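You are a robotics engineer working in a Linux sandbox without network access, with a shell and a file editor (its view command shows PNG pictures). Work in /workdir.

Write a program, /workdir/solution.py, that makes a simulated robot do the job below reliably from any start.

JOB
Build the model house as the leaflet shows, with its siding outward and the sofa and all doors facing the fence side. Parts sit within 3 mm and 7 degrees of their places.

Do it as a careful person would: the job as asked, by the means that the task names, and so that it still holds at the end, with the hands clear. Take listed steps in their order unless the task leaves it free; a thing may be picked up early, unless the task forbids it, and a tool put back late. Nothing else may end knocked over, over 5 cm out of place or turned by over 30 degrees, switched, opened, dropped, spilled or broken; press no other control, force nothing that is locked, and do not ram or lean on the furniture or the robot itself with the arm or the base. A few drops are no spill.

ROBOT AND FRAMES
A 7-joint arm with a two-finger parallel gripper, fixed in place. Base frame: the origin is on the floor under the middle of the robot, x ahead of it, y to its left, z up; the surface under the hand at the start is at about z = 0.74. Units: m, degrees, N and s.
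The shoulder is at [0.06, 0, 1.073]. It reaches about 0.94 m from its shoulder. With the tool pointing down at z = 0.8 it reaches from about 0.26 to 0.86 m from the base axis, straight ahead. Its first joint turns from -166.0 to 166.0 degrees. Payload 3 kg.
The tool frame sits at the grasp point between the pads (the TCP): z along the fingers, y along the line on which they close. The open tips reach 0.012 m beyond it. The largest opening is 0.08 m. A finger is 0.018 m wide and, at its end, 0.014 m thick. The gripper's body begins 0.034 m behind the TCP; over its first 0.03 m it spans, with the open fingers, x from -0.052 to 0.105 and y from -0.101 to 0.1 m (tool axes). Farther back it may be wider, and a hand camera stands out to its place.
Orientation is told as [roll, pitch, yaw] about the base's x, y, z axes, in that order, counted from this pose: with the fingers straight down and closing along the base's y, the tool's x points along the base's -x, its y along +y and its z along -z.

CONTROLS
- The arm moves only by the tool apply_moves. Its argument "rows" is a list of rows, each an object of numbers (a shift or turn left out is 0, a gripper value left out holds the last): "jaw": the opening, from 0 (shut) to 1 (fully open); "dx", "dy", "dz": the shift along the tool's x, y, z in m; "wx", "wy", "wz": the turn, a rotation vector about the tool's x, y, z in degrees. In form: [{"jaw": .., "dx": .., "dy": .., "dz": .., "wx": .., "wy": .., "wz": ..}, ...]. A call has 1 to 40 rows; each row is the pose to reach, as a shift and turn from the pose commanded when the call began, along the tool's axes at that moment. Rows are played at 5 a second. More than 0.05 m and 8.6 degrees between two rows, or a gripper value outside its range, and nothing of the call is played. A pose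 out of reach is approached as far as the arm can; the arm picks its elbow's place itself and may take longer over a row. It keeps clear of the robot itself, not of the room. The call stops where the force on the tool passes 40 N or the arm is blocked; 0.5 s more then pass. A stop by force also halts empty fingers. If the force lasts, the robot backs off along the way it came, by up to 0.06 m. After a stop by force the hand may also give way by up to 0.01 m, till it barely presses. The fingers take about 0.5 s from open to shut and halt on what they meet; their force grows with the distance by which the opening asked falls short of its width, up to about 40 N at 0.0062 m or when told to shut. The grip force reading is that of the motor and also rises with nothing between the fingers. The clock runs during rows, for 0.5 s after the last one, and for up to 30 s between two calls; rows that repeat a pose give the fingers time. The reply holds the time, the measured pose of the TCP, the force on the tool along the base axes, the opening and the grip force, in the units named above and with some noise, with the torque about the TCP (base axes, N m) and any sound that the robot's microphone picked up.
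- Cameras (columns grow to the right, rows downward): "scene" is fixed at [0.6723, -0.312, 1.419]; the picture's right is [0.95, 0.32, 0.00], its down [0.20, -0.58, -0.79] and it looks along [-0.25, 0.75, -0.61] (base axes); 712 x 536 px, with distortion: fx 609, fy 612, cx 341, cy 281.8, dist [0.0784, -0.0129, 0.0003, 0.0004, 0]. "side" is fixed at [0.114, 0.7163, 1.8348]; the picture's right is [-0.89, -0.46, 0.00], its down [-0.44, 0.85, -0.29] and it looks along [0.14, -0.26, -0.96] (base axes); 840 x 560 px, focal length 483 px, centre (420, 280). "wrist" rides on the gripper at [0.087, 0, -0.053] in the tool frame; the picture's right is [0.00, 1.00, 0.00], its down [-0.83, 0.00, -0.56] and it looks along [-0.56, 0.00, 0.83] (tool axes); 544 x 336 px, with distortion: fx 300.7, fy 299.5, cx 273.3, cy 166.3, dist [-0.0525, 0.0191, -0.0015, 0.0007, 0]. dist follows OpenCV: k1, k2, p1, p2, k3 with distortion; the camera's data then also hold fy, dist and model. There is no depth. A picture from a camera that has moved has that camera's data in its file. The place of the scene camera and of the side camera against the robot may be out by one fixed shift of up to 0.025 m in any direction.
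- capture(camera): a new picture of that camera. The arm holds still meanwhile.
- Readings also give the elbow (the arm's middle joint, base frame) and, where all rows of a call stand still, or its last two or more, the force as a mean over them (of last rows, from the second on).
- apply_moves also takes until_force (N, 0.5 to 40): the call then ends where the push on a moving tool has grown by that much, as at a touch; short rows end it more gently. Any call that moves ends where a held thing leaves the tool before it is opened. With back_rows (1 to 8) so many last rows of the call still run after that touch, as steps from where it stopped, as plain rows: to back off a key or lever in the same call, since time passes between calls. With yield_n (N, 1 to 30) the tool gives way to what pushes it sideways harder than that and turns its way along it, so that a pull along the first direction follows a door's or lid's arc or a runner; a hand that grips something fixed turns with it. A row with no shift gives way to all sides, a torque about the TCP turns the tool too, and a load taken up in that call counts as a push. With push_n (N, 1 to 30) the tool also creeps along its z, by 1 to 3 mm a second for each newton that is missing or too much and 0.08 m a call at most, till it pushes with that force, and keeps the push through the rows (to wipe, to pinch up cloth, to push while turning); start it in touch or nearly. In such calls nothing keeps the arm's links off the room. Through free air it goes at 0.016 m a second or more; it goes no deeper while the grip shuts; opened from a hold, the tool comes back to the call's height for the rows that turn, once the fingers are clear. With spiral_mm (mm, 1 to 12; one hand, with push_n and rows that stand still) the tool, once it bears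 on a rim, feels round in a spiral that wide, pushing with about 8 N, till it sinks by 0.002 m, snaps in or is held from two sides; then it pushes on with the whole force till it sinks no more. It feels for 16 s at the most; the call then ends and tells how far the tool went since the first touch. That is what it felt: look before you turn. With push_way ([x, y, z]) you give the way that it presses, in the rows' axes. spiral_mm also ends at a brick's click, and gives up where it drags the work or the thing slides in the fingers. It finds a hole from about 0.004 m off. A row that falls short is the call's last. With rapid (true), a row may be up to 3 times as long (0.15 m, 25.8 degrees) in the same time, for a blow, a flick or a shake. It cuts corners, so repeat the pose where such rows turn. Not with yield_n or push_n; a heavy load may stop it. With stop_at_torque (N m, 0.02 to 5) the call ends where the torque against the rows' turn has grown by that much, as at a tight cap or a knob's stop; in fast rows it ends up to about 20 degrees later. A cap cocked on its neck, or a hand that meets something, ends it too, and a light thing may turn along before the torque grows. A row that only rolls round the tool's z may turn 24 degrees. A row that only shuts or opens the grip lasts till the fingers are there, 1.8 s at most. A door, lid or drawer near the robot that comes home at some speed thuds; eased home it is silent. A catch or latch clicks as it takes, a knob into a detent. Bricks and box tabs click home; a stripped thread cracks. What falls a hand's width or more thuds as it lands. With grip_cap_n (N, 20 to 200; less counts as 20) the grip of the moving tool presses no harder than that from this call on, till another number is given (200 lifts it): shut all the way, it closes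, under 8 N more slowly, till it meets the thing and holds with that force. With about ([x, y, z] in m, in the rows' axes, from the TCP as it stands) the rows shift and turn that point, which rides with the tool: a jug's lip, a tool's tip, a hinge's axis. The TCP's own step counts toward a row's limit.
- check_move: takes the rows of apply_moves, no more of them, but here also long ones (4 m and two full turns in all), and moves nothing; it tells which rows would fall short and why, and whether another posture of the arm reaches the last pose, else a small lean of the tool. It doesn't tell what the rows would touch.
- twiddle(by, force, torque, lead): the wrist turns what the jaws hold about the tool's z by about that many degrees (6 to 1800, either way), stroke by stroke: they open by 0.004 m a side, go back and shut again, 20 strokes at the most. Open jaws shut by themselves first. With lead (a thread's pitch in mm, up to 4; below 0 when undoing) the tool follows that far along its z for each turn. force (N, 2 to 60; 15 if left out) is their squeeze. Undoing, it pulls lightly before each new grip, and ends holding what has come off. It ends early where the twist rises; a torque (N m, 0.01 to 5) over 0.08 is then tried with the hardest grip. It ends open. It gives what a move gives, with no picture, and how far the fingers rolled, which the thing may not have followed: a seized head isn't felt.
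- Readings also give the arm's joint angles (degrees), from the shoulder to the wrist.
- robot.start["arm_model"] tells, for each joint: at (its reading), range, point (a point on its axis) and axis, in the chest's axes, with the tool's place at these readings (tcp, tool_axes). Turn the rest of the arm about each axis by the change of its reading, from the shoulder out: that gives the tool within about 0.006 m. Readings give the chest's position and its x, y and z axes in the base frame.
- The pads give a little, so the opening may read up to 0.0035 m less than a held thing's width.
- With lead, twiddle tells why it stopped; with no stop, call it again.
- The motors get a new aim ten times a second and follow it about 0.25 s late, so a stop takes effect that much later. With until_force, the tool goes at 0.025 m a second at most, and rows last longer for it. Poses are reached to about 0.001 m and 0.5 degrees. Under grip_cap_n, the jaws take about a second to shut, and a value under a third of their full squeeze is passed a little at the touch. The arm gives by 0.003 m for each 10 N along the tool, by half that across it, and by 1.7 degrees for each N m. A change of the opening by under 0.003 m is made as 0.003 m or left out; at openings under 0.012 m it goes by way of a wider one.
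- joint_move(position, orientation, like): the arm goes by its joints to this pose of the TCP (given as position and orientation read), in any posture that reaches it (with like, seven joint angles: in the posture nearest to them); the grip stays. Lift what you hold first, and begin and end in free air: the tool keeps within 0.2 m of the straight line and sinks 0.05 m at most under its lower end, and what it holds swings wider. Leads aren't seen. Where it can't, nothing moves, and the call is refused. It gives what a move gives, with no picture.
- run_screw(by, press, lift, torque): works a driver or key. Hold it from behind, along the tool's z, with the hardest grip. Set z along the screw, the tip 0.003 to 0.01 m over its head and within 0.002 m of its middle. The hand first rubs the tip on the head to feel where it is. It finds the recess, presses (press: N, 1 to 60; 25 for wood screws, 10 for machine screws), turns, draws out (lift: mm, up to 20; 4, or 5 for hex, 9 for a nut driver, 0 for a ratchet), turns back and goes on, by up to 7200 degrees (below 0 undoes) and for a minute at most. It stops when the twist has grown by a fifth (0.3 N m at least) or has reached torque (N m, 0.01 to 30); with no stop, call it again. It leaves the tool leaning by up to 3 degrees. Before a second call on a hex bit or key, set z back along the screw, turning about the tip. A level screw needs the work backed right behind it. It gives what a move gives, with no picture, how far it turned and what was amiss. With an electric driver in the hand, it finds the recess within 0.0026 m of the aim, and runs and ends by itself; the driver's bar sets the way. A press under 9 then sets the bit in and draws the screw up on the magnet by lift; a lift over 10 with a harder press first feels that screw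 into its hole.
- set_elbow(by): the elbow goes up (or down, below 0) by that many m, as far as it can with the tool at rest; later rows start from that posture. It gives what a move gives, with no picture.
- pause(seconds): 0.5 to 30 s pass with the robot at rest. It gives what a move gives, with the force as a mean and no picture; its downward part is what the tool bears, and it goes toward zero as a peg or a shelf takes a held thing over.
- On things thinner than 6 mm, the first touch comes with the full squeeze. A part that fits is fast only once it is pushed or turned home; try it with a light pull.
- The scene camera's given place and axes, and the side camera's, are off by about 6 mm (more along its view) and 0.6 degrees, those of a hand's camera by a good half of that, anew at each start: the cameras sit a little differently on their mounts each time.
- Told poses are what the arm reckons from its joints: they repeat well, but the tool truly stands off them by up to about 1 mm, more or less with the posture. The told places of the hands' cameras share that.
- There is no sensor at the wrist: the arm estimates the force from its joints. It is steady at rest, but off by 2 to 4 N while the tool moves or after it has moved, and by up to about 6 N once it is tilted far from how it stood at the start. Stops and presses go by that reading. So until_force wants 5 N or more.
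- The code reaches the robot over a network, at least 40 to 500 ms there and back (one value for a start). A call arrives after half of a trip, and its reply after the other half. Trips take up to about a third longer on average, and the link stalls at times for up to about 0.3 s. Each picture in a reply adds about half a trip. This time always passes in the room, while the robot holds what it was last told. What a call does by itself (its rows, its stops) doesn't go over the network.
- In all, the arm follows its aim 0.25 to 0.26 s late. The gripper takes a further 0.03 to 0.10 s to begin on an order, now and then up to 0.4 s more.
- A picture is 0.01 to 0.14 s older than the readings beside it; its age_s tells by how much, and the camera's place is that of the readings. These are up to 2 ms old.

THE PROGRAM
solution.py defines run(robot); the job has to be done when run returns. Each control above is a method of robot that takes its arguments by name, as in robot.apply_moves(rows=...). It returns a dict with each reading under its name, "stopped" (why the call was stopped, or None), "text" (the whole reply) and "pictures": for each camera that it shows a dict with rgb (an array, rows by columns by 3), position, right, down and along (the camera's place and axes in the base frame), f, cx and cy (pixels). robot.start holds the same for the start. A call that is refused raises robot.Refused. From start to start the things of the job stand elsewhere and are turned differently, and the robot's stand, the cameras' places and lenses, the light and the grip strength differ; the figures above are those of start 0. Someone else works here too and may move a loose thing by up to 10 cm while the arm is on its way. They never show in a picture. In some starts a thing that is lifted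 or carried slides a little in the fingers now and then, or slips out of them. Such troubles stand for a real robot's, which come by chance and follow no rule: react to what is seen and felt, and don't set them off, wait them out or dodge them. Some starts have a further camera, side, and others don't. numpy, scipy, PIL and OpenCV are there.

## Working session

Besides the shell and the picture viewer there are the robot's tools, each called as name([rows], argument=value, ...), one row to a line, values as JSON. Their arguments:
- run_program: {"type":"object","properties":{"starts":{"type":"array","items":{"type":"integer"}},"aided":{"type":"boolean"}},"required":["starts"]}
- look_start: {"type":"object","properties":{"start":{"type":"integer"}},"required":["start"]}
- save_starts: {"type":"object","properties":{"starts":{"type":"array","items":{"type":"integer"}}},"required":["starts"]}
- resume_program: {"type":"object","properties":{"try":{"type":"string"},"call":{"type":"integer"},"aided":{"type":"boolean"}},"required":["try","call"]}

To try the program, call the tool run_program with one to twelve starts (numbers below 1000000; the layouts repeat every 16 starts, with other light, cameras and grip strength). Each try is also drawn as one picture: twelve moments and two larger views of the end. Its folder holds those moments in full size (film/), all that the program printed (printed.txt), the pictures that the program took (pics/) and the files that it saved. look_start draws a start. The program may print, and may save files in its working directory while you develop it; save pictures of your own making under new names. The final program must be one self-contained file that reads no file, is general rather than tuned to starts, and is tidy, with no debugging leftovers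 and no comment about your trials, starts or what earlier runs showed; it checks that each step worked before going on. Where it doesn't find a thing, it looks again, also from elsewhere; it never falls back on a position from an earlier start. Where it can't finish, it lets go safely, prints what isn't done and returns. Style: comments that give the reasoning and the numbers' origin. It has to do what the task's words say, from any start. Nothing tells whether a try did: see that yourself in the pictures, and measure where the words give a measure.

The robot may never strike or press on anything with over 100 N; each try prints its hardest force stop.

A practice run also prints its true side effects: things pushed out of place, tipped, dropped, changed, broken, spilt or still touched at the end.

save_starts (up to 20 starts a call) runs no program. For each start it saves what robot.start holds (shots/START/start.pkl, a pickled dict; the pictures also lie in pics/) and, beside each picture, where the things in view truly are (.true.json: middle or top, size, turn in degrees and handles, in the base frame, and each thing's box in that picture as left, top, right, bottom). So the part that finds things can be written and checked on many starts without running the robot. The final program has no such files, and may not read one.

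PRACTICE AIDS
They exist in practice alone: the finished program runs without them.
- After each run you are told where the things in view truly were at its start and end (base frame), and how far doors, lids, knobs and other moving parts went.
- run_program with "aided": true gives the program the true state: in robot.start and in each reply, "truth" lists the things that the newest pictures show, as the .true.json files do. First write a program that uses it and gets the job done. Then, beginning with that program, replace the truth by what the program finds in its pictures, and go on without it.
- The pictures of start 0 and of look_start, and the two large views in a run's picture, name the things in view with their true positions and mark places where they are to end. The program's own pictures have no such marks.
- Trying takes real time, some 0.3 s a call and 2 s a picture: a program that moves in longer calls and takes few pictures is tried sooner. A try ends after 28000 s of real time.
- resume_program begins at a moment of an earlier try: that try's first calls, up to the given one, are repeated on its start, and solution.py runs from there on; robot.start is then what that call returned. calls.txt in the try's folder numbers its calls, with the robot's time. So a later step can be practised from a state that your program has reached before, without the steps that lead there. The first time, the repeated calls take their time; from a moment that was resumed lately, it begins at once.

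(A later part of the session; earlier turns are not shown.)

```bash
cd /workdir; cat src/a_geom.py src/b_kit.py
```

```text
import functools
import itertools

import cv2
import numpy as np
from scipy import ndimage
from scipy.spatial import ConvexHull
from scipy.spatial.transform import Rotation

MM = 1e-3
X, Y, Z = np.eye(3)


# ---------------------------------------------------------------- poses
# A pose is a 4 x 4 matrix; lengths are in m and angles in degrees.

def pose(p=(0, 0, 0), rot=np.eye(3)):
    out = np.eye(4)
    out[:3, :3], out[:3, 3] = rot, p
    return out


def shift(x=0.0, y=0.0, z=0.0):
    return pose((x, y, z))


def turn(axis, degrees):
    return pose(rot=cv2.Rodrigues(unit(axis) * np.radians(degrees))[0])


def flat(x, y, z, yaw):
    return shift(x, y, z) @ turn(Z, yaw)


def inv(a):
    return pose(-a[:3, :3].T @ a[:3, 3], a[:3, :3].T)


def apply(a, points):
    return np.asarray(points, float) @ a[:3, :3].T + a[:3, 3]


def unit(v):
    v = np.asarray(v, float)
    return v / np.maximum(np.linalg.norm(v, axis=-1, keepdims=True), 1e-12)


def yaw_of(a):
    return np.degrees(np.arctan2(a[1, 0], a[0, 0]))


def wrap(degrees, period=360.0):
    return (degrees + period / 2) % period - period / 2


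def step_of(a):
    """A pose as six numbers: its shift and its rotation vector (radians)."""
    return np.r_[a[:3, 3], Rotation.from_matrix(a[:3, :3]).as_rotvec()]


def from_step(six):
    return pose(six[:3], cv2.Rodrigues(np.array(six[3:], float))[0])


def apart(a, b):
    """Distance and angle between two poses."""
    six = step_of(inv(a) @ b)
    return np.linalg.norm(six[:3]), np.degrees(np.linalg.norm(six[3:]))


def raised(a, height):
    return shift(z=height) @ a


# ---------------------------------------------------------------- shapes

def box(x, y, z):
    """The corners of a box; a single number is a width about zero."""
    spans = [(-s / 2, s / 2) if np.isscalar(s) else s for s in (x, y, z)]
    return np.array(list(itertools.product(*spans)), float)


def rect(cx, cy, wide, deep, z):
    return np.array([(cx + i * wide / 2, cy + j * deep / 2, z)
                     for i, j in ((-1, -1), (1, -1), (1, 1), (-1, 1))])


def circle(cx, cy, diameter, z, n=32):
    a = np.arange(n) * 2 * np.pi / n
    return np.c_[cx + diameter / 2 * np.cos(a), cy + diameter / 2 * np.sin(a), np.full(n, z)]


def drum(diameter, z0, z1, n=32):
    return np.r_[circle(0, 0, diameter, z0, n), circle(0, 0, diameter, z1, n)]


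def facets(corners):
    """The hull of some points and the distinct planes (n, d) that bound it."""
    hull = ConvexHull(corners)
    _, first, which = np.unique(np.round(hull.equations, 5) + 0.0, axis=0,
                                return_index=True, return_inverse=True)
    return hull, hull.equations[first], which.ravel()


class Shape:
    """What a thing looks like and what room it takes, given in mm.

    It is made of convex solids, which hide things and collide, of edges, which
    are looked for in pictures, and of spots whose paint is known.
    """
    EDGE_STEP = 1.0
    halo = 0.5 * MM   # how much larger it counts where it may hide another thing

    def __init__(self):
        self.solids, self.corners, self._lines, self._spots = [], [], [], []

    def line(self, a, b, n1, n2=None, bevel=0.0, rim_only=False):
        """An edge between faces with these normals; rim_only: seen as an outline alone."""
        self._lines.append((np.array(a, float), np.array(b, float), unit(n1),
                            unit(n1 if n2 is None else n2), bevel, rim_only))

    def loop(self, points, normal):
        for a, b in zip(points, np.roll(points, -1, axis=0)):
            self.line(a, b, normal)

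    def spots(self, points, normal, paint):
        self._spots += [(p, normal, paint) for p in np.reshape(points, (-1, 3))]

    def solid(self, corners, paint=None, bevel=0.0, edges=True, step=5.0):
        """edges: True, False, or a test of an edge's two ends."""
        corners = np.asarray(corners, float)
        hull, planes, which = facets(corners)
        self.solids.append(planes * [1, 1, 1, MM])
        self.corners.append(corners[hull.vertices] * MM)
        for i, beside in enumerate(hull.neighbors if edges else ()):
            for k, j in enumerate(beside):
                if which[i] < which[j]:
                    a, b = corners[np.delete(hull.simplices[i], k)]
                    n1, n2 = planes[which[i], :3], planes[which[j], :3]
                    if edges is True or edges(a, b):
                        self.line(a, b, n1, n2, bevel, rim_only=n1 @ n2 > 0.9)
        for i, plane in enumerate(planes if paint else ()):
            face = corners[np.unique(hull.simplices[which == i])]
            area = sum(np.linalg.norm(np.cross(*(t[1:] - t[0]))) / 2
                       for t in corners[hull.simplices[which == i]])
            count = int(np.clip(round(area / step ** 2), 1, 40))
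            mix = np.random.default_rng(i).dirichlet(np.full(len(face), 0.6), count)
            self.spots(0.75 * mix @ face + 0.25 * face.mean(0), plane[:3], paint)
        return self

    def finish(self):
        """Turns the edges into samples, each on the axis of its edge's rounding."""
        rows = []
        for index, (a, b, n1, n2, bevel, rim_only) in enumerate(self._lines):
            length = np.linalg.norm(b - a)
            n = max(1, int(round(length / self.EDGE_STEP)))
            inward = -bevel * (n1 + n2) / (1 + n1 @ n2)
            for s in (np.arange(n) + 0.5) / n:
                rows.append(np.r_[(a + s * (b - a) + inward) * MM, (b - a) / length, n1, n2,
                                  bevel * MM, rim_only, index])
        rows = np.reshape(rows, (-1, 15))
        self.points, self.along, self.n1, self.n2 = np.split(rows[:, :12], 4, axis=1)
        self.bevel, self.rim_only, self.line_of = rows[:, 12], rows[:, 13] > 0, rows[:, 14].astype(int)
        self.sharp = self.points + (self.n1 + self.n2) * (
            self.bevel / (1 + (self.n1 * self.n2).sum(1)))[:, None]
        # Golden-ratio ranks: any leading share of them is spread evenly along an edge.
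        self.rank = np.arange(len(rows)) * 0.6180339887 % 1
        self.spot_points = np.reshape([s[0] for s in self._spots], (-1, 3)) * MM
        self.spot_normals = np.reshape([s[1] for s in self._spots], (-1, 3)).astype(float)
        self.spot_paints = np.array([s[2] for s in self._spots])
        every = np.concatenate(self.corners)
        self.hull = every[ConvexHull(every).vertices]
        self.low, self.high = every.min(0), every.max(0)
        self.middle = (self.low + self.high) / 2
        self.radius = np.linalg.norm(every - self.middle, axis=1).max()
        return self

    def hides(self, eye, points, grow):
        """Which sight lines from the eye to the points pass through a solid (own frame)."""
        out = np.zeros(len(points), bool)
        rays = points - eye
        reach = np.clip(rays @ (self.middle - eye) / (rays * rays).sum(1), 0, 1)
        near = np.flatnonzero(np.linalg.norm(eye + reach[:, None] * rays - self.middle, axis=1)
                              < self.radius + abs(grow))
        if len(near):
            rays = rays[near]
            for planes in self.solids:
                start = planes[:, :3] @ eye + planes[:, 3] - grow
                rate = rays @ planes[:, :3].T
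                at = -start / np.where(np.abs(rate) < 1e-12, 1e-12, rate)
                enter = np.where(rate < 0, at, 0).max(1)
                leave = np.where(rate >= 0, at, 1).min(1)
                out[near] |= np.maximum(enter, 0) < np.minimum(leave, 1)
        return out

    def clearance(self, points):
        """How far points (own frame) are outside; a lower bound that is exact over faces."""
        return np.min([(points @ p[:, :3].T + p[:, 3]).max(1) for p in self.solids], axis=0)
# ---------------------------------------------------------------- the kit
# All sizes are in mm, measured once on close pictures of the parts. A part's frame has z up,
# its origin in the middle of the face it rests on when built in, and its front (siding, door,
# seat) toward -y. The base's origin is the middle of its lawn, with the fence side toward -y.

HOUSE_X, HOUSE_Y = -75.0, 35.0
WALL_HIGH, TAB_DEEP = 62.0, 8.0


def above(z):
    return lambda a, b: max(a[2], b[2]) > z + 0.01


def on_front(s, y, cx, wide, z0, z1, paint=None):
    """A painted rectangle on a face that looks toward -y."""
    s.loop(np.array([(cx - wide / 2, y, z0), (cx + wide / 2, y, z0),
                     (cx + wide / 2, y, z1), (cx - wide / 2, y, z1)]), -Y)
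    if paint:
        s.spots([(cx + i * wide, y, z0 + k * (z1 - z0))
                 for i in (-0.25, 0, 0.25) for k in (0.25, 0.5, 0.75)], -Y, paint)


def make_base():
    s = Shape().solid(box(330, 210, (-20, 0)), edges=lambda a, b: min(a[2], b[2]) > -1)
    hx, hy = HOUSE_X, HOUSE_Y
    for opening in [(hx, hy - 45, 95.8, 6.7), (hx, hy + 45, 95.8, 6.7),
                    (hx - 63, hy, 6.7, 72.8), (hx + 63, hy, 6.7, 72.8),
                    (-122, -88, 51.2, 5.7), (-28, -88, 51.2, 5.7),
                    (40, 45, 49.2, 67.2), (124, -45, 23.2, 29.2), (-93, 43, 45.2, 21.2)]:
        s.loop(rect(*opening, 0), Z)
    for ring in [(124, 52, 51.2), (124, 52, 64.3), (-41, 49, 19.2)]:
        s.loop(circle(*ring, 0, 48), Z)
    for x, y in ((hx - 8, -14), (hx + 8, -14), (18, 11), (62, 11)):   # path and driveway
        s.line((x, -105, 0), (x, y, 0), Z)
    s.spots([(x, y, 0) for x in (-155, -110, -40, 5, 80, 155) for y in (-70, -40)], Z, "green")
    s.spots([(x, y, 0) for x in (-155, 5, 80) for y in (10, 50, 95)], Z, "green")
    s.spots([(x, y, 0) for x in (-120, -95, -70, -45) for y in (10, 68)], Z, "wood")
    s.spots([(40, y, 0) for y in (-85, -55, -25, -5)], Z, "grey")
    return s.finish()


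RACK_WALL_SLOTS = [(0, y) for y in (-67.5, -22.5, 22.5, 67.5)]
RACK_FENCE_SLOTS = [(x, 135.5) for x in (-45, 45)]


def make_rack(loaded=False):
    """Its origin lies on its top, midway between the two middle wall slots."""
    s = Shape().solid(box(176, (-89, 157), (-18, 0)), edges=above(-18))
    s.spots([(x, y, 0) for x in (-80, -68, 68, 80) for y in range(-80, 100, 30)], Z, "slate")
    s.spots([(x, y, 0) for x in (-70, -25, 25, 70) for y in (110, 150)], Z, "slate")
    for _, y in RACK_WALL_SLOTS if loaded else ():
        s.solid(box(96, (y - 3, y + 3), (0, WALL_HIGH)), edges=lambda a, b: a[0] != b[0] and a[2] > 0)
        s.spots([(x, y, WALL_HIGH) for x in range(-42, 43, 12)], Z, "wood")
    return s.finish()


def make_leaflet():
    """A board that leans back from its foot, with all the room under it counted as solid."""
    lean = turn(X, 60)
    face = apply(lean, rect(0, 155, 424, 310, 0)) + 2 * Z
    s = Shape().solid(np.r_[face, face * [1, 1, 0], rect(0, 90, 424, 180, 0)], edges=False)
    s.loop(face, lean[:3, 2])
    s.loop(apply(lean, rect(102, 45.5, 108, 69, 0)) + 2 * Z, lean[:3, 2])   # the view from above
    printed = {"green": [(60, 27), (90, 27), (132, 20), (150, 40), (-62, 38), (-85, 22)],
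               "red": [(60, 48), (60, 68), (90, 48), (90, 68), (-120, 72), (-105, 68)],
               "paper": [(x, y) for x in (-185, -25, 25, 185) for y in (25, 60)]}
    for paint, places in printed.items():
        s.spots(apply(lean, [(x, y, 0) for x, y in places]) + 2 * Z, lean[:3, 2], paint)
    return s.finish()


def make_wall(long, windows, door=False, peg=False):
    s = Shape().solid(box(long, 6, (0, WALL_HIGH)))
    s.solid(box(long - 24, 6, (-TAB_DEEP, 0)), edges=False)
    for x in windows:
        on_front(s, -3, x, 22.5, 22.5, 47.5, "glass")
    if door:
        on_front(s, -3, 0, 19, 0, 45, "door")
    if peg:
        s.solid(drum(5, WALL_HIGH, WALL_HIGH + 7.5, 12), edges=False)
    along = np.linspace(-long / 2 + 5, long / 2 - 5, 9)
    s.spots([(x, -3, z) for x in along for z in (52, 57)], -Y, "yellow")
    s.spots([(x, -3, z) for x in along[[0, 1, 2, 6, 7, 8]] for z in (8, 15)], -Y, "yellow")
    s.spots([(x, 3, z) for x in along for z in (15, 35, 55)], Y, "wood")
    s.spots([(x, 0, WALL_HIGH) for x in along], Z, "wood")
    for side in (-1, 1):
        s.spots([(side * long / 2, 0, z) for z in (10, 25, 40, 55)], side * X, "wood")
    return s.finish()


def make_fence():
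    s = Shape().solid(box(76, 4.5, (0, 5)), "white", bevel=0.4)
    for x in range(-35, 36, 10):
        s.solid(box((x - 3, x + 3), 4.5, (5, 28)), "white", bevel=0.6, edges=above(5), step=8)
    s.solid(box(70, 3, (16, 20)), edges=False)
    s.solid(box(50, 4.5, (-TAB_DEEP, 0)), edges=False)
    return s.finish()


def make_sofa():
    s = Shape().solid(box(44, 20, (0, 14)), "blue", bevel=2,
                      edges=lambda a, b: min(a[2], b[2]) < 1 or max(a[1], b[1]) < 0)
    s.solid(box(43.6, (4, 10), (14, 26)), "blue", bevel=2, edges=above(14))
    for x in ((-21.8, -17), (17, 21.8)):
        s.solid(box(x, (-10, 4), (14, 20)), "blue", bevel=1.5,
                edges=lambda a, b: max(a[2], b[2]) > 15 and min(a[1], b[1]) < 0)
    return s.finish()


def make_heater():
    s = Shape().solid(np.r_[drum(18, 0, 39), circle(0, 0, 16.5, 41), circle(0, 0, 13, 42)], edges=False)
    for a, b in zip(circle(0, 0, 18, 0), np.roll(circle(0, 0, 18, 0), 1, axis=0)):
        out = unit(a + b)
        s.line(a, b, out, -Z, bevel=1, rim_only=True)
        s.line(a + 42 * Z, b + 42 * Z, out, Z, bevel=3.5, rim_only=True)
        s.line(a + Z, a + 39 * Z, out, apply(turn(Z, 360 / 32), out), rim_only=True)
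    for z in (10, 20, 30):
        for p in circle(0, 0, 18, z, 8):
            s.spots(p, unit(p * [1, 1, 0]), "steel")
    s.spots(circle(0, 0, 11, 42, 6), Z, "steel")
    return s.solid(drum(6, 42, 47, 16), edges=above(42)).finish()


def make_attic():
    s = Shape().solid(box(140, 100, (0, 8)), "wood", step=12)
    s.solid(box(50, 12, (8, 26)), "wood", bevel=0.8, step=8)
    for x in (-63, 63):
        s.loop(circle(x, 0, 6.6, 8, 16), Z)
    return s.finish()


ROOF_RIDGE, ROOF_EAVE = 44.0, 1.3
CHIMNEY_X = 52.0


def make_house_roof():
    def slope(y):
        return ROOF_RIDGE - abs(y) * (ROOF_RIDGE - ROOF_EAVE) / 56

    ends = [(x, y, slope(y)) for x in (-75, 75) for y in (-56, 0, 56)]
    s = Shape().solid(np.r_[rect(0, 0, 150, 112, 0), ends], "red", step=12,
                      edges=lambda a, b: a[1] != 0 or b[1] != 0)
    s.solid(box((-43, 27), 12, (slope(6), 56)), "red", bevel=1.2, edges=above(slope(6)), step=8)
    half = 7.6
    for side in (-1, 1):
        normal = (0, side * (ROOF_RIDGE - ROOF_EAVE), 56)
        rim = [(CHIMNEY_X + i * half, side * j * half, slope(j * half))
               for i, j in ((-1, 0), (-1, 1), (1, 1), (1, 0))]
        for a, b in zip(rim, rim[1:]):
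            s.line(a, b, normal)
    return s.finish()


def make_chimney():
    s = Shape().solid(box(14, 14, (0, 39)), "brick", bevel=0.5, edges=lambda a, b: min(a[2], b[2]) < 1)
    return s.solid(box(17, 17, (39, 43)), "dark", bevel=0.5).finish()


def make_garage():
    s = Shape().solid(box(48, 66, (0, 44)))
    s.loop(rect(0, 0, 38, 56, 44), Z)
    on_front(s, -33, 0, 38, 4, 36, "grey")
    for side in (-1, 1):
        s.spots([(side * 24, y, z) for y in (-24, -8, 8, 24) for z in (10, 22, 34)], side * X, "yellow")
        s.spots([(side * 21.5, y, 44) for y in (-24, -8, 8, 24)], Z, "yellow")
        s.spots([(x, side * 30.5, 44) for x in (-15, 0, 15)], Z, "yellow")
    s.spots([(x, 33, z) for x in (-10, 0, 10) for z in (12, 20, 28)], Y, "yellow")
    s.spots([(x, y, 44) for x in (-10, 10) for y in (-18, 0, 18)], Z, "yellow")
    return s.finish()


def make_garage_roof():
    s = Shape().solid(box(54, 72, (0, 9)), "dark", bevel=0.5, step=10)
    return s.solid(box(37, 55, (-8, 0)), edges=False).finish()


def make_pool():
    s = Shape().solid(drum(50, 0, 20, 48))
    s.loop(circle(0, 0, 45, 20, 48), Z)
    s.spots(np.r_[circle(0, 0, 34, 20, 12), circle(0, 0, 16, 20, 6)], Z, "water")
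    return s.finish()


def make_doghouse():
    ridge = [(0, -14, 30), (0, 14, 30)]
    s = Shape().solid(np.r_[box(22, 28, (0, 20)), ridge], bevel=0.6)
    s.spots([(x, -14, z) for x in (-3, 0, 3) for z in (6, 9, 12)], -Y, "hole")
    s.spots([(x, 14, z) for x in (-3, 0, 3) for z in (6, 9, 12)], Y, "orange")
    for side in (-1, 1):
        s.spots([(side * 11, y, z) for y in (-9, 0, 9) for z in (6, 14)], side * X, "orange")
        s.spots([(side * x, y, 30 - x * 10 / 11) for x in (3, 7) for y in (-9, 0, 9)],
                unit((side * 10, 0, 11)), "orange")
    return s.finish()


def make_finger(side):
    """In the tool's axes, with its pad's face at y = 0."""
    s, mirror = Shape(), np.array([1, side, 1])
    s.solid(box(18, (0, 14.6), (-5, 12)) * mirror, edges=False)
    s.solid(np.r_[box(18, (9, 16), (-5, -4)), box(21, (17, 27), (-34, -19))] * mirror, edges=False)
    s.line(mirror * (9, 9.35, -3), mirror * (9, 9.35, 7), X)      # dark pad against white finger
    s.line(mirror * (9, 1, 10.15), mirror * (9, 8, 10.15), X)     # the pad's tip, rounded off
    s.line(mirror * (7, 8.55, -5.1), mirror * (-7, 8.55, -5.1), -Z)   # the pad's back
    s.halo = 2 * MM
    return s.finish()


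def kind(shape, paints, period, grips=()):
    """Tells a shape what a search for it and a grasp on it have to know.

    paints: what to look for; period: the turn about z after which it is the same (0: round);
    grips: boxes with the axes along which the jaws may close on them.
    """
    shape.paints, shape.period, shape.grips = paints, period, grips
    shape.likes = [turn(Z, a) for a in np.arange(0, 360, period or 15)]
    return shape


def wall_kind(long, windows, **features):
    return kind(make_wall(long, windows, **features), ("yellow", "wood"), 360,
                [(box(long, 6, (0, WALL_HIGH)), "y"), (box(long - 24, 6, (-TAB_DEEP, WALL_HIGH)), "z")])


BASE = kind(make_base(), ("green",), 360)
RACK, FULL_RACK = kind(make_rack(), ("slate",), 360), kind(make_rack(loaded=True), ("slate",), 360)
LEAFLET = make_leaflet()
LOOSE = {   # the large and plain ones first: each one found narrows the search for the rest
    "house roof": kind(make_house_roof(), ("red",), 360, [(box((-43, 27), 12, (40, 56)), "y")]),
    "attic floor": kind(make_attic(), ("wood",), 180, [(box(50, 12, (8, 26)), "xy")]),
    "garage": kind(make_garage(), ("yellow",), 360, [(box(48, 66, (0, 44)), "xy")]),
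    "garage roof": kind(make_garage_roof(), ("dark",), 180, [(box(54, 72, (0, 9)), "xy")]),
    "pool": kind(make_pool(), ("water",), 0, [(box(6, 50, (0, 20)), "y")]),
    "sofa": kind(make_sofa(), ("blue",), 360, [(box(44, 20, (0, 19)), "x"), (box(44, 20, (0, 17)), "y")]),
    "doghouse": kind(make_doghouse(), ("orange",), 360, [(box(22, 28, (0, 20)), "x"), (box(20, 28, (0, 24)), "y")]),
    "chimney": kind(make_chimney(), ("brick", "dark"), 90, [(box(17, 17, (39, 43)), "y")]),
    "heater": kind(make_heater(), ("steel",), 0, [(box(6, 18, (0, 39)), "y")]),
}
WALLS = {"end wall": wall_kind(96, [0], peg=True), "door wall": wall_kind(119, [-37, 37], door=True),
         "window wall": wall_kind(119, [-37, 0, 37])}
FENCE = kind(make_fence(), ("white",), 180, [(box(76, 4.5, (0, 28)), "xy")])
KINDS = {**LOOSE, **WALLS, "fence": FENCE}


class Place:
    """Where a part is to go (mm, degrees), in the frame of what carries it.

    entry: how far above its place the part is when it starts to fit in.
    lead_in: the way down to there, as (shift along the part, height, tilt).
    """

    def __init__(self, carrier, at, entry, lead_in=()):
        self.carrier, self.entry = carrier, entry * MM
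        self.seat = max(2 * MM, 0.3 * self.entry)   # from this height it drops home by itself
        self.at = flat(*np.multiply(at[:3], MM), at[3])
        self.lead_in = [shift(x * MM, 0, z * MM) @ turn(Y, tilt)
                        for x, z, tilt in [*(lead_in or [(0, entry + 12, 0)]), (0, entry + 3, 0)]]


class Step:
    def __init__(self, name, part, *place):
        self.name, self.shape, self.place = name, KINDS[part], Place(*place)


# A long wall has only 0.5 mm a side between the end walls, but these can lean outward a little.
# So one corner dips in first and pushes its end wall aside, which makes room for the other.
BETWEEN_WALLS = [(-2.5, WALL_HIGH + 14, 4), (-2.5, WALL_HIGH, 4), (2, WALL_HIGH, 4), (2, WALL_HIGH - 5, 0),
                 (0, WALL_HIGH - 9, 0)]

# The leaflet's steps 2 to 8. Within a step the lower part comes first, to leave the hand room.
STEPS = [
    Step("sofa", "sofa", "base", (-93, 43, -5, 0), 5),
    Step("heater", "heater", "base", (-41, 49, -7, 0), 7),
    Step("left wall", "end wall", "base", (HOUSE_X - 63, HOUSE_Y, 0, -90), TAB_DEEP),
    Step("right wall", "end wall", "base", (HOUSE_X + 63, HOUSE_Y, 0, 90), TAB_DEEP),
    Step("door wall", "door wall", "base", (HOUSE_X, HOUSE_Y - 45, 0, 0), TAB_DEEP, BETWEEN_WALLS),
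    Step("window wall", "window wall", "base", (HOUSE_X, HOUSE_Y + 45, 0, 180), TAB_DEEP, BETWEEN_WALLS),
    Step("garage", "garage", "base", (40, 45, -5, 0), 5),
    Step("attic floor", "attic floor", "base", (HOUSE_X, HOUSE_Y, WALL_HIGH, 0), 7.5),
    Step("garage roof", "garage roof", "garage", (0, 0, 44, 0), 8),
    Step("house roof", "house roof", "attic floor", (0, 0, 8, 0), 18),
    Step("pool", "pool", "base", (124, 52, -5, 0), 5),
    Step("doghouse", "doghouse", "base", (124, -45, -5, 0), 5),
    Step("chimney", "chimney", "house roof", (CHIMNEY_X, 0, 26, 0), 18),
    Step("right fence", "fence", "base", (-28, -88, 0, 0), TAB_DEEP),
    Step("left fence", "fence", "base", (-122, -88, 0, 0), TAB_DEEP),
]
```

```bash
cd /workdir; cat src/c_view.py src/d_find.py
```

```text
# ---------------------------------------------------------------- pictures

# The hand camera's told place in the tool frame (columns: right, down, along).
# Its true place differs at each start and is measured, see Sight.mount.
TOLD_MOUNT = pose((0.0868, 0, -0.0531)) @ turn(Y, -34.19) @ turn(Z, 90)
MOUNT_LEEWAY = (3, 3, 3, 0.4, 0.4, 0.4)   # mm and degrees, as the robot's data sheet says
FULL_OPENING = 0.08
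FINGER_ROW = 245   # the fingers never reach above this row of the picture


# Each paint against the bare table: log(red / green), log(blue / green) and log(brightness),
# then the spread of the three over lit and shaded faces.
PAINTS = {
    "green": (-0.33, -0.49, -0.45, 0.09, 0.10, 0.45), "wood": (0.19, -0.33, -0.45, 0.05, 0.07, 0.55),
    "yellow": (0.07, -0.50, -0.30, 0.045, 0.11, 0.70), "blue": (-0.33, 0.46, -0.90, 0.17, 0.14, 0.55),
    "brick": (0.20, -0.16, -0.80, 0.06, 0.06, 0.40), "dark": (0.00, 0.04, -0.98, 0.07, 0.07, 0.28),
    "slate": (-0.03, 0.06, -0.60, 0.04, 0.04, 0.28), "hole": (0.20, -0.10, -1.80, 0.20, 0.20, 0.45),
    "orange": (0.59, -0.70, -0.60, 0.13, 0.20, 0.45), "red": (0.63, -0.06, -1.05, 0.16, 0.09, 0.55),
    "door": (1.15, -0.02, -0.80, 0.28, 0.14, 0.60), "glass": (-0.24, 0.21, -0.55, 0.10, 0.09, 0.60),
    "water": (-0.80, 0.30, -0.35, 0.28, 0.10, 0.45), "steel": (-0.02, 0.035, -0.42, 0.028, 0.028, 0.28),
    "white": (0.00, 0.02, -0.10, 0.04, 0.04, 0.45), "grey": (-0.01, 0.015, -0.25, 0.05, 0.06, 0.45),
    "paper": (0.00, 0.02, 0.40, 0.05, 0.05, 0.30),
}


class Body:
    """A shape at a pose: in the base frame, or in the tool frame while it is held."""

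    def __init__(self, name, shape, at, held=False):
        self.name, self.shape, self.at, self.held = name, shape, at, held

    def moved(self, at, held=None):
        return Body(self.name, self.shape, at, self.held if held is None else held)


FINGER, OTHER_FINGER = make_finger(1), make_finger(-1)


def fingers(opening):
    return [Body("fingers", FINGER, shift(y=opening / 2), held=True),
            Body("fingers", OTHER_FINGER, shift(y=-opening / 2), held=True)]


class View:
    """One picture, with the pose of the tool and the jaws' opening when it was taken."""

    def __init__(self, picture, opening=0.08):
        self.rgb = picture["rgb"].astype(np.float32)
        self.smooth = cv2.GaussianBlur(self.rgb, (0, 0), 0.6)
        self.focal = np.array([picture["f"], picture.get("fy", picture["f"])])
        self.centre = np.array([picture["cx"], picture["cy"]])
        self.dist = np.array(picture.get("dist", np.zeros(5)), float)
        axes = np.c_[picture["right"], picture["down"], picture["along"]]
        self.told = pose(picture["position"], Rotation.from_matrix(axes).as_matrix())
        self.tool = self.told @ inv(TOLD_MOUNT)
        self.opening = opening
        self.size = np.array(self.rgb.shape[1::-1])
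        red, green, blue = cv2.split(np.log(self.smooth + 6))
        self.tint = np.dstack([red - green, blue - green, (red + green + blue) / 3])
        self._ridges = {}

    def ridges(self, slack):
        """For eight directions, how surely an edge across it lies within slack pixels."""
        if slack not in self._ridges:
            level = cv2.blur(self.smooth.mean(2), (7, 7))[..., None] + 40
            gx, gy = (cv2.Sobel(self.smooth, -1, i, 1 - i) / 8 * 100 / level for i in (1, 0))
            steps = np.array([np.linalg.norm(gx * np.cos(a) + gy * np.sin(a), axis=2)
                              for a in np.arange(8) * np.pi / 8])
            steps = np.maximum(steps - 1.5 * np.roll(steps, 4, axis=0) - 1, 0)
            disc = cv2.getStructuringElement(cv2.MORPH_ELLIPSE, (2 * slack - 1,) * 2)
            self._ridges[slack] = np.array([
                cv2.GaussianBlur(cv2.dilate(s / (s + 2), disc), (0, 0), 0.6 * slack) for s in steps], np.float16)
        return self._ridges[slack]

    def pixels(self, points):
        """Projects points given in the camera's frame; also tells which fall in the picture."""
        depth = np.maximum(points[:, 2], 1e-3)
        x, y = np.clip(points[:, 0] / depth, -2, 2), np.clip(points[:, 1] / depth, -2, 2)
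        k1, k2, p1, p2, k3 = self.dist
        r2 = x * x + y * y
        gain = 1 + r2 * (k1 + r2 * (k2 + r2 * k3))
        uv = np.c_[x * gain + 2 * p1 * x * y + p2 * (r2 + 2 * x * x),
                   y * gain + 2 * p2 * x * y + p1 * (r2 + 2 * y * y)] * self.focal + self.centre
        return uv, (points[:, 2] > 0.02) & (r2 < 1.6) & ((uv > 2) & (uv < self.size - 3)).all(1)


def sample(image, uv):
    """Bilinear values of an image at pixel positions of any array shape."""
    spots = np.ascontiguousarray(uv, np.float32).reshape(-1, 2)
    count = len(spots)
    spots = np.r_[spots, np.zeros((-count % 512 + 512, 2), np.float32)].reshape(-1, 512, 2)
    values = cv2.remap(image, spots, None, cv2.INTER_LINEAR, borderMode=cv2.BORDER_REPLICATE)
    return values.reshape(-1, *image.shape[2:])[:count].reshape(uv.shape[:-1] + image.shape[2:])


def find_edges(view, uv, normal, reach):
    """Looks along each normal for a step in colour; gives its offset (px) and strength."""
    offsets = np.arange(-reach - 2.0, reach + 2.01, 0.5)
    tangent = normal[:, ::-1] * [-1, 1]
    grid = uv[:, None] + offsets[:, None] * normal[:, None]
    profile = sum(sample(view.smooth, grid + side * tangent[:, None]) for side in (-1, 0, 1)) / 3
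    slope = np.linalg.norm(profile[:, 2:] - profile[:, :-2], axis=2)
    slope = slope / (profile[:, 1:-1].mean((1, 2))[:, None] + 40) * 100
    offsets = offsets[1:-1]
    peak = np.zeros_like(slope, bool)
    peak[:, 1:-1] = (slope[:, 1:-1] >= slope[:, :-2]) & (slope[:, 1:-1] > slope[:, 2:])
    # Of several steps the nearer one wins unless the other is much stronger.
    merit = peak * np.sqrt(slope) * np.exp(-0.5 * (offsets / (0.7 * reach)) ** 2)
    best = np.clip(merit.argmax(1), 1, len(offsets) - 2)
    rows = np.arange(len(uv))
    left, mid, right = (slope[rows, best + k] for k in (-1, 0, 1))
    fine = 0.25 * (left - right) / np.minimum(left - 2 * mid + right, -1e-6)
    return offsets[best] + np.clip(fine, -0.25, 0.25), mid * peak[rows, best]


class Sight:
    """Lays shapes over pictures and fits their poses to the edges seen."""
    WEAKEST = 2.5   # a step of this strength just stands out from the grain

    def __init__(self):
        self.mount = TOLD_MOUNT.copy()
        self.table_tint = np.zeros(3)

    def in_camera(self, view, body):
        return inv(self.mount) @ (body.at if body.held else inv(view.tool) @ body.at)

    def unhidden(self, view, points, body, others):
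        """Which of these points of a body (camera frame) no finger or other body covers."""
        free = np.ones(len(points), bool)
        for other in [body, *others, *fingers(view.opening)]:
            if other is body or other.name != body.name:
                back = inv(self.in_camera(view, other))
                # Other things count a little larger, to keep their outlines out of the search.
                grow = -0.25 * MM if other is body else other.shape.halo
                free &= ~other.shape.hides(back[:3, 3], apply(back, points), grow)
        return free

    def outline(self, view, body, others, spacing=3.0):
        """Visible edge samples: indices, camera points, pixels and normals in the picture."""
        shape, at = body.shape, self.in_camera(view, body)
        rays = unit(shape.points - inv(at)[:3, 3])
        f1, f2 = -(rays * shape.n1).sum(1), -(rays * shape.n2).sum(1)
        rim = (f1 > 0) != (f2 > 0)
        depth = np.maximum(shape.points @ at[2, :3] + at[2, 3], 0.02)
        across = np.cross(rays, shape.along)
        length = np.linalg.norm(across, axis=1) * shape.EDGE_STEP * MM * view.focal[0] / depth
        # An inner edge of a face seen at a grazing angle melts into that face's other edge.
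        keep = (rim | ((np.minimum(f1, f2) > 0.1) & ~shape.rim_only)) & (shape.rank < length / spacing)
        index = np.flatnonzero(keep)
        out = unit(shape.n1[index] + shape.n2[index])
        across = unit(across[index])
        across *= np.where((across * out).sum(1) < 0, -1, 1)[:, None]
        own = shape.points[index] + shape.bevel[index, None] * np.where(rim[index, None], across, out)
        points = apply(at, own)
        uv, good = view.pixels(points)
        good[good] = self.unhidden(view, apply(at, shape.sharp[index[good]]), body, others)
        index, points, uv = index[good], points[good], uv[good]
        ahead = view.pixels(points + shape.along[index] @ at[:3, :3].T * 0.1 * MM)[0]
        return index, points, uv, unit(ahead - uv)[:, ::-1] * [-1, 1]

    def measure(self, view, body, others, reach, spacing=3.0):
        """Edge offsets (px), their weights, and their slopes by a small move in the camera frame."""
        index, points, uv, normal = self.outline(view, body, others, spacing)
        offset, strength = find_edges(view, uv, normal, reach)
        weight = np.clip((strength - self.WEAKEST) / (3 * self.WEAKEST), 0, 1)
        by_shift = np.c_[normal, -(normal * points[:, :2]).sum(1) / points[:, 2]]
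        by_shift *= view.focal[0] / points[:, 2:]
        return index, offset, weight, np.c_[by_shift, np.cross(points, by_shift)]

    def fit(self, views, body, others, leeway, reaches=(5, 3, 2), calibrate=False, known=()):
        """Moves a body onto its edges in the views; with calibrate, the camera's mount too.

        leeway: how far it may be from where it stands, in mm along and degrees about the axes
        of its parent frame. Returns the moved body and the spread of its pose, in the same units.
        """
        scale = np.tile([MM] * 3 + [np.radians(1)] * 3, 2)
        leeway = np.r_[leeway, MOUNT_LEEWAY if calibrate else np.full(6, 1e-4)]
        moved = np.zeros(12)
        for reach in reaches:
            for _ in range(6):
                pivot = pose(apply(body.at, body.shape.middle))
                lhs, rhs = np.diag(leeway ** -2.0), -moved / leeway ** 2
                for view, thing in itertools.product(views, [body, *known]):
                    index, offset, weight, slope = self.measure(view, thing, others, reach)
                    weight = weight / (1 + (offset / (0.35 * reach)) ** 2) ** 2 / 0.4 ** 2
                    # The samples of one edge share its error, which is larger on a rounded edge.
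                    shared = (0.1 * MM + 0.25 * thing.shape.bevel[index]) * np.linalg.norm(slope[:, :3], axis=1)
                    line = thing.shape.line_of[index]
                    weight = weight / (1 + (shared ** 2 + 0.1 ** 2) * np.bincount(line, weight)[line])
                    by_body = slope @ carry_over(self.in_camera(view, body.moved(pivot)))
                    rows = np.c_[by_body * (thing is body), -slope] * scale
                    lhs += rows.T @ (rows * weight[:, None])
                    rhs += rows.T @ (weight * offset)
                step = np.linalg.solve(lhs, rhs)
                moved += step
                body = body.moved(pivot @ from_step((step * scale)[:6]) @ inv(pivot) @ body.at)
                if calibrate:
                    self.mount = self.mount @ from_step((step * scale)[6:])
                if np.abs(step).max() < 0.025 * reach:
                    break
        return body, np.sqrt(np.diag(np.linalg.inv(lhs)))[:6]

    def take_white(self, views):
        """The table is the commonest plain grey; its tint stands for the light and the camera."""
        tints = np.concatenate([v.tint[:FINGER_ROW:4, ::4].reshape(-1, 3) for v in views])
        for width in (0.25, 0.08):
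            plain = (np.abs(tints - self.table_tint)[:, :2] < width).all(1) & (tints[:, 2] > np.log(45))
            self.table_tint = np.median(tints[plain], axis=0)

    def likeness(self, tints, paints):
        """From 0 to 1: how well tints (last axis) match a paint, or a row of paints."""
        known = np.array([PAINTS[p] for p in np.atleast_1d(paints)], np.float32).reshape(-1, 6)
        off = (tints - self.table_tint.astype(np.float32) - known[:, :3]) / known[:, 3:]
        return np.exp(-0.25 * (off * off).sum(-1))

    def spots_in_view(self, view, body, others):
        """Camera points and paints of the spots that the camera has a fair look at."""
        shape, at = body.shape, self.in_camera(view, body)
        points = apply(at, shape.spot_points)
        good = view.pixels(points)[1] & ((unit(points) * (shape.spot_normals @ at[:3, :3].T)).sum(1) < -0.25)
        good[good] = self.unhidden(view, points[good], body, others)
        return points[good], shape.spot_paints[good]

    def paint_match(self, views, body, others):
        """The likeness of each spot in view, and the spots' paints."""
        seen = [(view, *self.spots_in_view(view, body, others)) for view in views]
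        return (np.concatenate([self.likeness(sample(v.tint, v.pixels(points)[0]), paints)
                                for v, points, paints in seen]),
                np.concatenate([paints for _, _, paints in seen]))

    def quality(self, views, body, others):
        """The shares of its edges and of its paint that are where they should be."""
        found = [self.measure(view, body, others, 2) for view in views]
        edges = np.concatenate([weight * np.exp(-offset ** 2 / 2) for _, offset, weight, _ in found])
        paint, _ = self.paint_match(views, body, others)
        return edges.sum() / (len(edges) + 10), (paint.sum() + 1) / (len(paint) + 2)

    def search(self, views, body, others, starts, span, step, axes=(X, Y), keep=3):
        """Slides the body about each starting pose, along two axes; gives the best poses."""
        line = np.arange(-int(span / step), int(span / step) + 1) * step
        grid = (line[:, None, None] * axes[0] + line[:, None] * axes[1]).reshape(-1, 3)
        found = []
        for start in starts:
            trial, sums = body.moved(start), np.zeros((4, len(grid)))
            for view in views:
                distance = np.linalg.norm(apply(self.in_camera(view, trial), body.shape.middle))
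                slack = int(np.clip(0.5 * step * view.focal[0] / distance + 0.7, 1, 8))
                moves = grid @ self.in_camera(view, body.moved(np.eye(4)))[:3, :3].T
                _, edge_points, _, normal = self.outline(view, trial, others, spacing=1.5 + 2.5 * slack)
                spot_points, paints = self.spots_in_view(view, trial, others)
                points = np.r_[edge_points, spot_points]
                uv, inside = view.pixels((moves[:, None] + points).reshape(-1, 3))
                u, v = np.round(uv * inside[:, None]).astype(int).T.reshape(2, len(grid), len(points))
                inside, n = inside.reshape(u.shape), len(edge_points)
                way = np.round(np.arctan2(normal[:, 1], normal[:, 0]) * 8 / np.pi).astype(int) % 8
                edges = view.ridges(slack)[way, v[:, :n], u[:, :n]] * inside[:, :n].astype(float)
                paint = self.likeness(view.tint[v[:, n:], u[:, n:]], paints) * inside[:, n:]
                sums += [edges.sum(1), inside[:, :n].sum(1), paint.sum(1), inside[:, n:].sum(1)]
            score = sums[0] / (sums[1] + 6) + (sums[2] + 0.5) / (sums[3] + 2)
            found.append((score.max(), pose(grid[score.argmax()]) @ start))
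        best = []
        for _, at in sorted(found, key=lambda f: -f[0]):
            if len(best) < keep and all(apart(at, b)[0] > 2.5 * step or apart(at, b)[1] > 25 for b in best):
                best.append(at)
        return best


def carry_over(a):
    """Takes a small move (shift, turn) given in a pose's own frame to its parent frame."""
    out = np.zeros((6, 6))
    out[:3, :3] = out[3:, 3:] = a[:3, :3]
    out[:3, 3:] = np.cross(a[:3, 3], a[:3, :3].T).T
    return out
# ---------------------------------------------------------------- finding things

RESTING = (5, 5, 0.4, 0.15, 0.15, 6)   # leeway of a thing that stands on something level
CELL = 4 * MM


def grid_step(shape):
    return float(np.clip(shape.radius / 14, 1.5 * MM, 10 * MM))


def turned_about_middle(shape, at, axis, angles):
    pivot = pose(apply(at, shape.middle))
    return [pivot @ turn(axis, angle) @ inv(pivot) @ at for angle in angles]


def turn_step(shape):
    """An angle that moves the shape's rim by a little more than a step of the search."""
    return np.degrees(1.6 * grid_step(shape) / shape.radius)


class Finder(Sight):
    """Finds shapes in pictures: first by their paint, then by their edges."""

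    def patches(self, view, paints):
        if paints == ("steel",):
            # Grey on the grey table: a patch that is darker and bluer than a plain table round it.
            tint = view.tint - self.table_tint.astype(np.float32)
            own, around = cv2.GaussianBlur(tint, (0, 0), 2), cv2.medianBlur(
                np.clip(tint * 100 + 128, 0, 255).astype(np.uint8), 41) / np.float32(100) - 1.28
            odd = np.clip((own - around) @ [-10, 10, -1.5], 0, 1)
            return (odd * (np.abs(own) < (0.1, 0.1, 0.9)).all(2)
                    * (np.abs(around) < (0.04, 0.04, 0.55)).all(2)).astype(np.float32)
        return np.max([self.likeness(view.tint, paint) for paint in paints], axis=0)

    def covered(self, view, bodies):
        """The pixels that these bodies or the fingers take up."""
        mask = np.zeros(view.rgb.shape[:2], np.uint8)
        mask[FINGER_ROW:] = 1
        for body in bodies:
            for corners in body.shape.corners:
                points = apply(self.in_camera(view, body), corners)
                if points[:, 2].min() > 0.03:
                    cv2.fillConvexPoly(mask, cv2.convexHull(view.pixels(points)[0].astype(np.int32)), 1)
        return cv2.dilate(mask, np.ones((5, 5), np.uint8)).astype(np.float32)

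    def from_above(self, views, images, centre, span, height, others=()):
        """Cells of a level plane, and the mean of what the images show there beside the others."""
        line = np.arange(-span, span, CELL)
        cells = np.stack(np.meshgrid(centre[0] + line, centre[1] + line, [height]), -1).reshape(-1, 3)
        total, looks = np.zeros((2, len(cells)))
        for view, image in zip(views, images):
            uv, inside = view.pixels(apply(inv(view.tool @ self.mount), cells))
            inside[inside] = sample(self.covered(view, others), uv[inside]) < 0.5
            total[inside] += sample(image, uv[inside])
            looks += inside
        return cells, (total / (looks + 0.6)).reshape(len(line), -1)

    def table_outline(self, views, centre, height):
        """A flat shape round the largest stretch of plain table grey."""
        plain = [(np.abs(cv2.blur(v.tint, (7, 7)) - self.table_tint) < (0.03, 0.035, 0.55)).all(2)
                 for v in views]
        cells, level = self.from_above(views, [p.astype(np.float32) for p in plain], centre, 0.8, height)
        labels, _ = ndimage.label(ndimage.binary_opening(level > 0.55, iterations=2))
        sizes = np.bincount(labels.ravel())[1:]
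        top = cells[np.isin(labels.ravel(), 1 + np.flatnonzero(sizes > 0.15 * sizes.max()))]
        top = top[ConvexHull(top[:, :2]).vertices] / MM
        return Shape().solid(np.r_[top, top - 30 * Z], edges=False).finish()

    def seeds(self, views, shape, height, centre, span, others):
        """Places where all views that look there see a patch of its paint, the best first."""
        patches = [self.patches(view, shape.paints) for view in views]
        cells, level = self.from_above(views, patches, centre, span, height, others)
        width = np.sort(shape.high - shape.low)[1] / CELL
        level = ndimage.gaussian_filter(level, width / 4)
        # A small thing is a patch on its own, not a piece of a large one.
        level = level - 0.7 * ndimage.gaussian_filter(level, width)
        peaks = np.flatnonzero((level == ndimage.maximum_filter(level, max(width, 5))) & (level > 0.02))
        return cells[peaks[np.argsort(-level.ravel()[peaks])]]

    def best_views(self, views, point, count):
        """The nearest views that have a point well inside their picture."""
        ranked = []
        for view in views:
            own = apply(inv(view.tool @ self.mount), [point])
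            (u, v), inside = (a[0] for a in view.pixels(own))
            edge = min(u, view.size[0] - u, v, FINGER_ROW + 40 - v)
            if inside and edge > 0:
                ranked.append((np.linalg.norm(own) + 0.3 * max(0, 1 - edge / 60), view))
        return [view for _, view in sorted(ranked, key=lambda r: r[0])[:count]]

    def locate(self, views, body, others, starts, span, leeway=RESTING, axes=(X, Y)):
        """Searches about these poses and fits the best; gives Findings, the best first."""
        shape, step, out = body.shape, grid_step(body.shape), []
        for at in self.search(views, body, others, starts, span, step, axes):
            if step > 2.5 * MM:
                near = turned_about_middle(shape, at, np.cross(*axes), np.linspace(-1, 1, 9) * turn_step(shape))
                at = self.search(views, body, others, near, 1.6 * step, step / 4, axes, keep=1)[0]
            fitted, _ = self.fit(views, body.moved(at), others, leeway, (4, 2))
            out.append(Finding(fitted, *self.quality(views, fitted, others)))
        return sorted(out, key=lambda f: -f.merit)

    def either_way(self, views, body, others):
        """A standing body fitted as it is and turned round, the better Finding first."""
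        both = []
        for at in (body.at, body.at @ turn(Z, 180)):
            both += self.locate(views, body, others, [at], 2 * grid_step(body.shape) + 0.1 * body.shape.radius)[:1]
        return sorted(both, key=lambda f: -f.merit)

    def standing_near(self, views, body, others, floor, point, span):
        """The best Finding of a body that stands upright near a point, turned any way."""
        shape = body.shape
        start = shift(point[0], point[1], floor - shape.low[2]) @ pose(-shape.middle * [1, 1, 0])
        starts = turned_about_middle(shape, start, Z, np.arange(0, shape.period + 1e-3, turn_step(shape)))
        return self.locate(views, body, others, starts, span)[0]


class Finding:
    def __init__(self, body, edges, paint):
        self.body, self.edges, self.paint, self.merit = body, edges, paint, edges + paint
```

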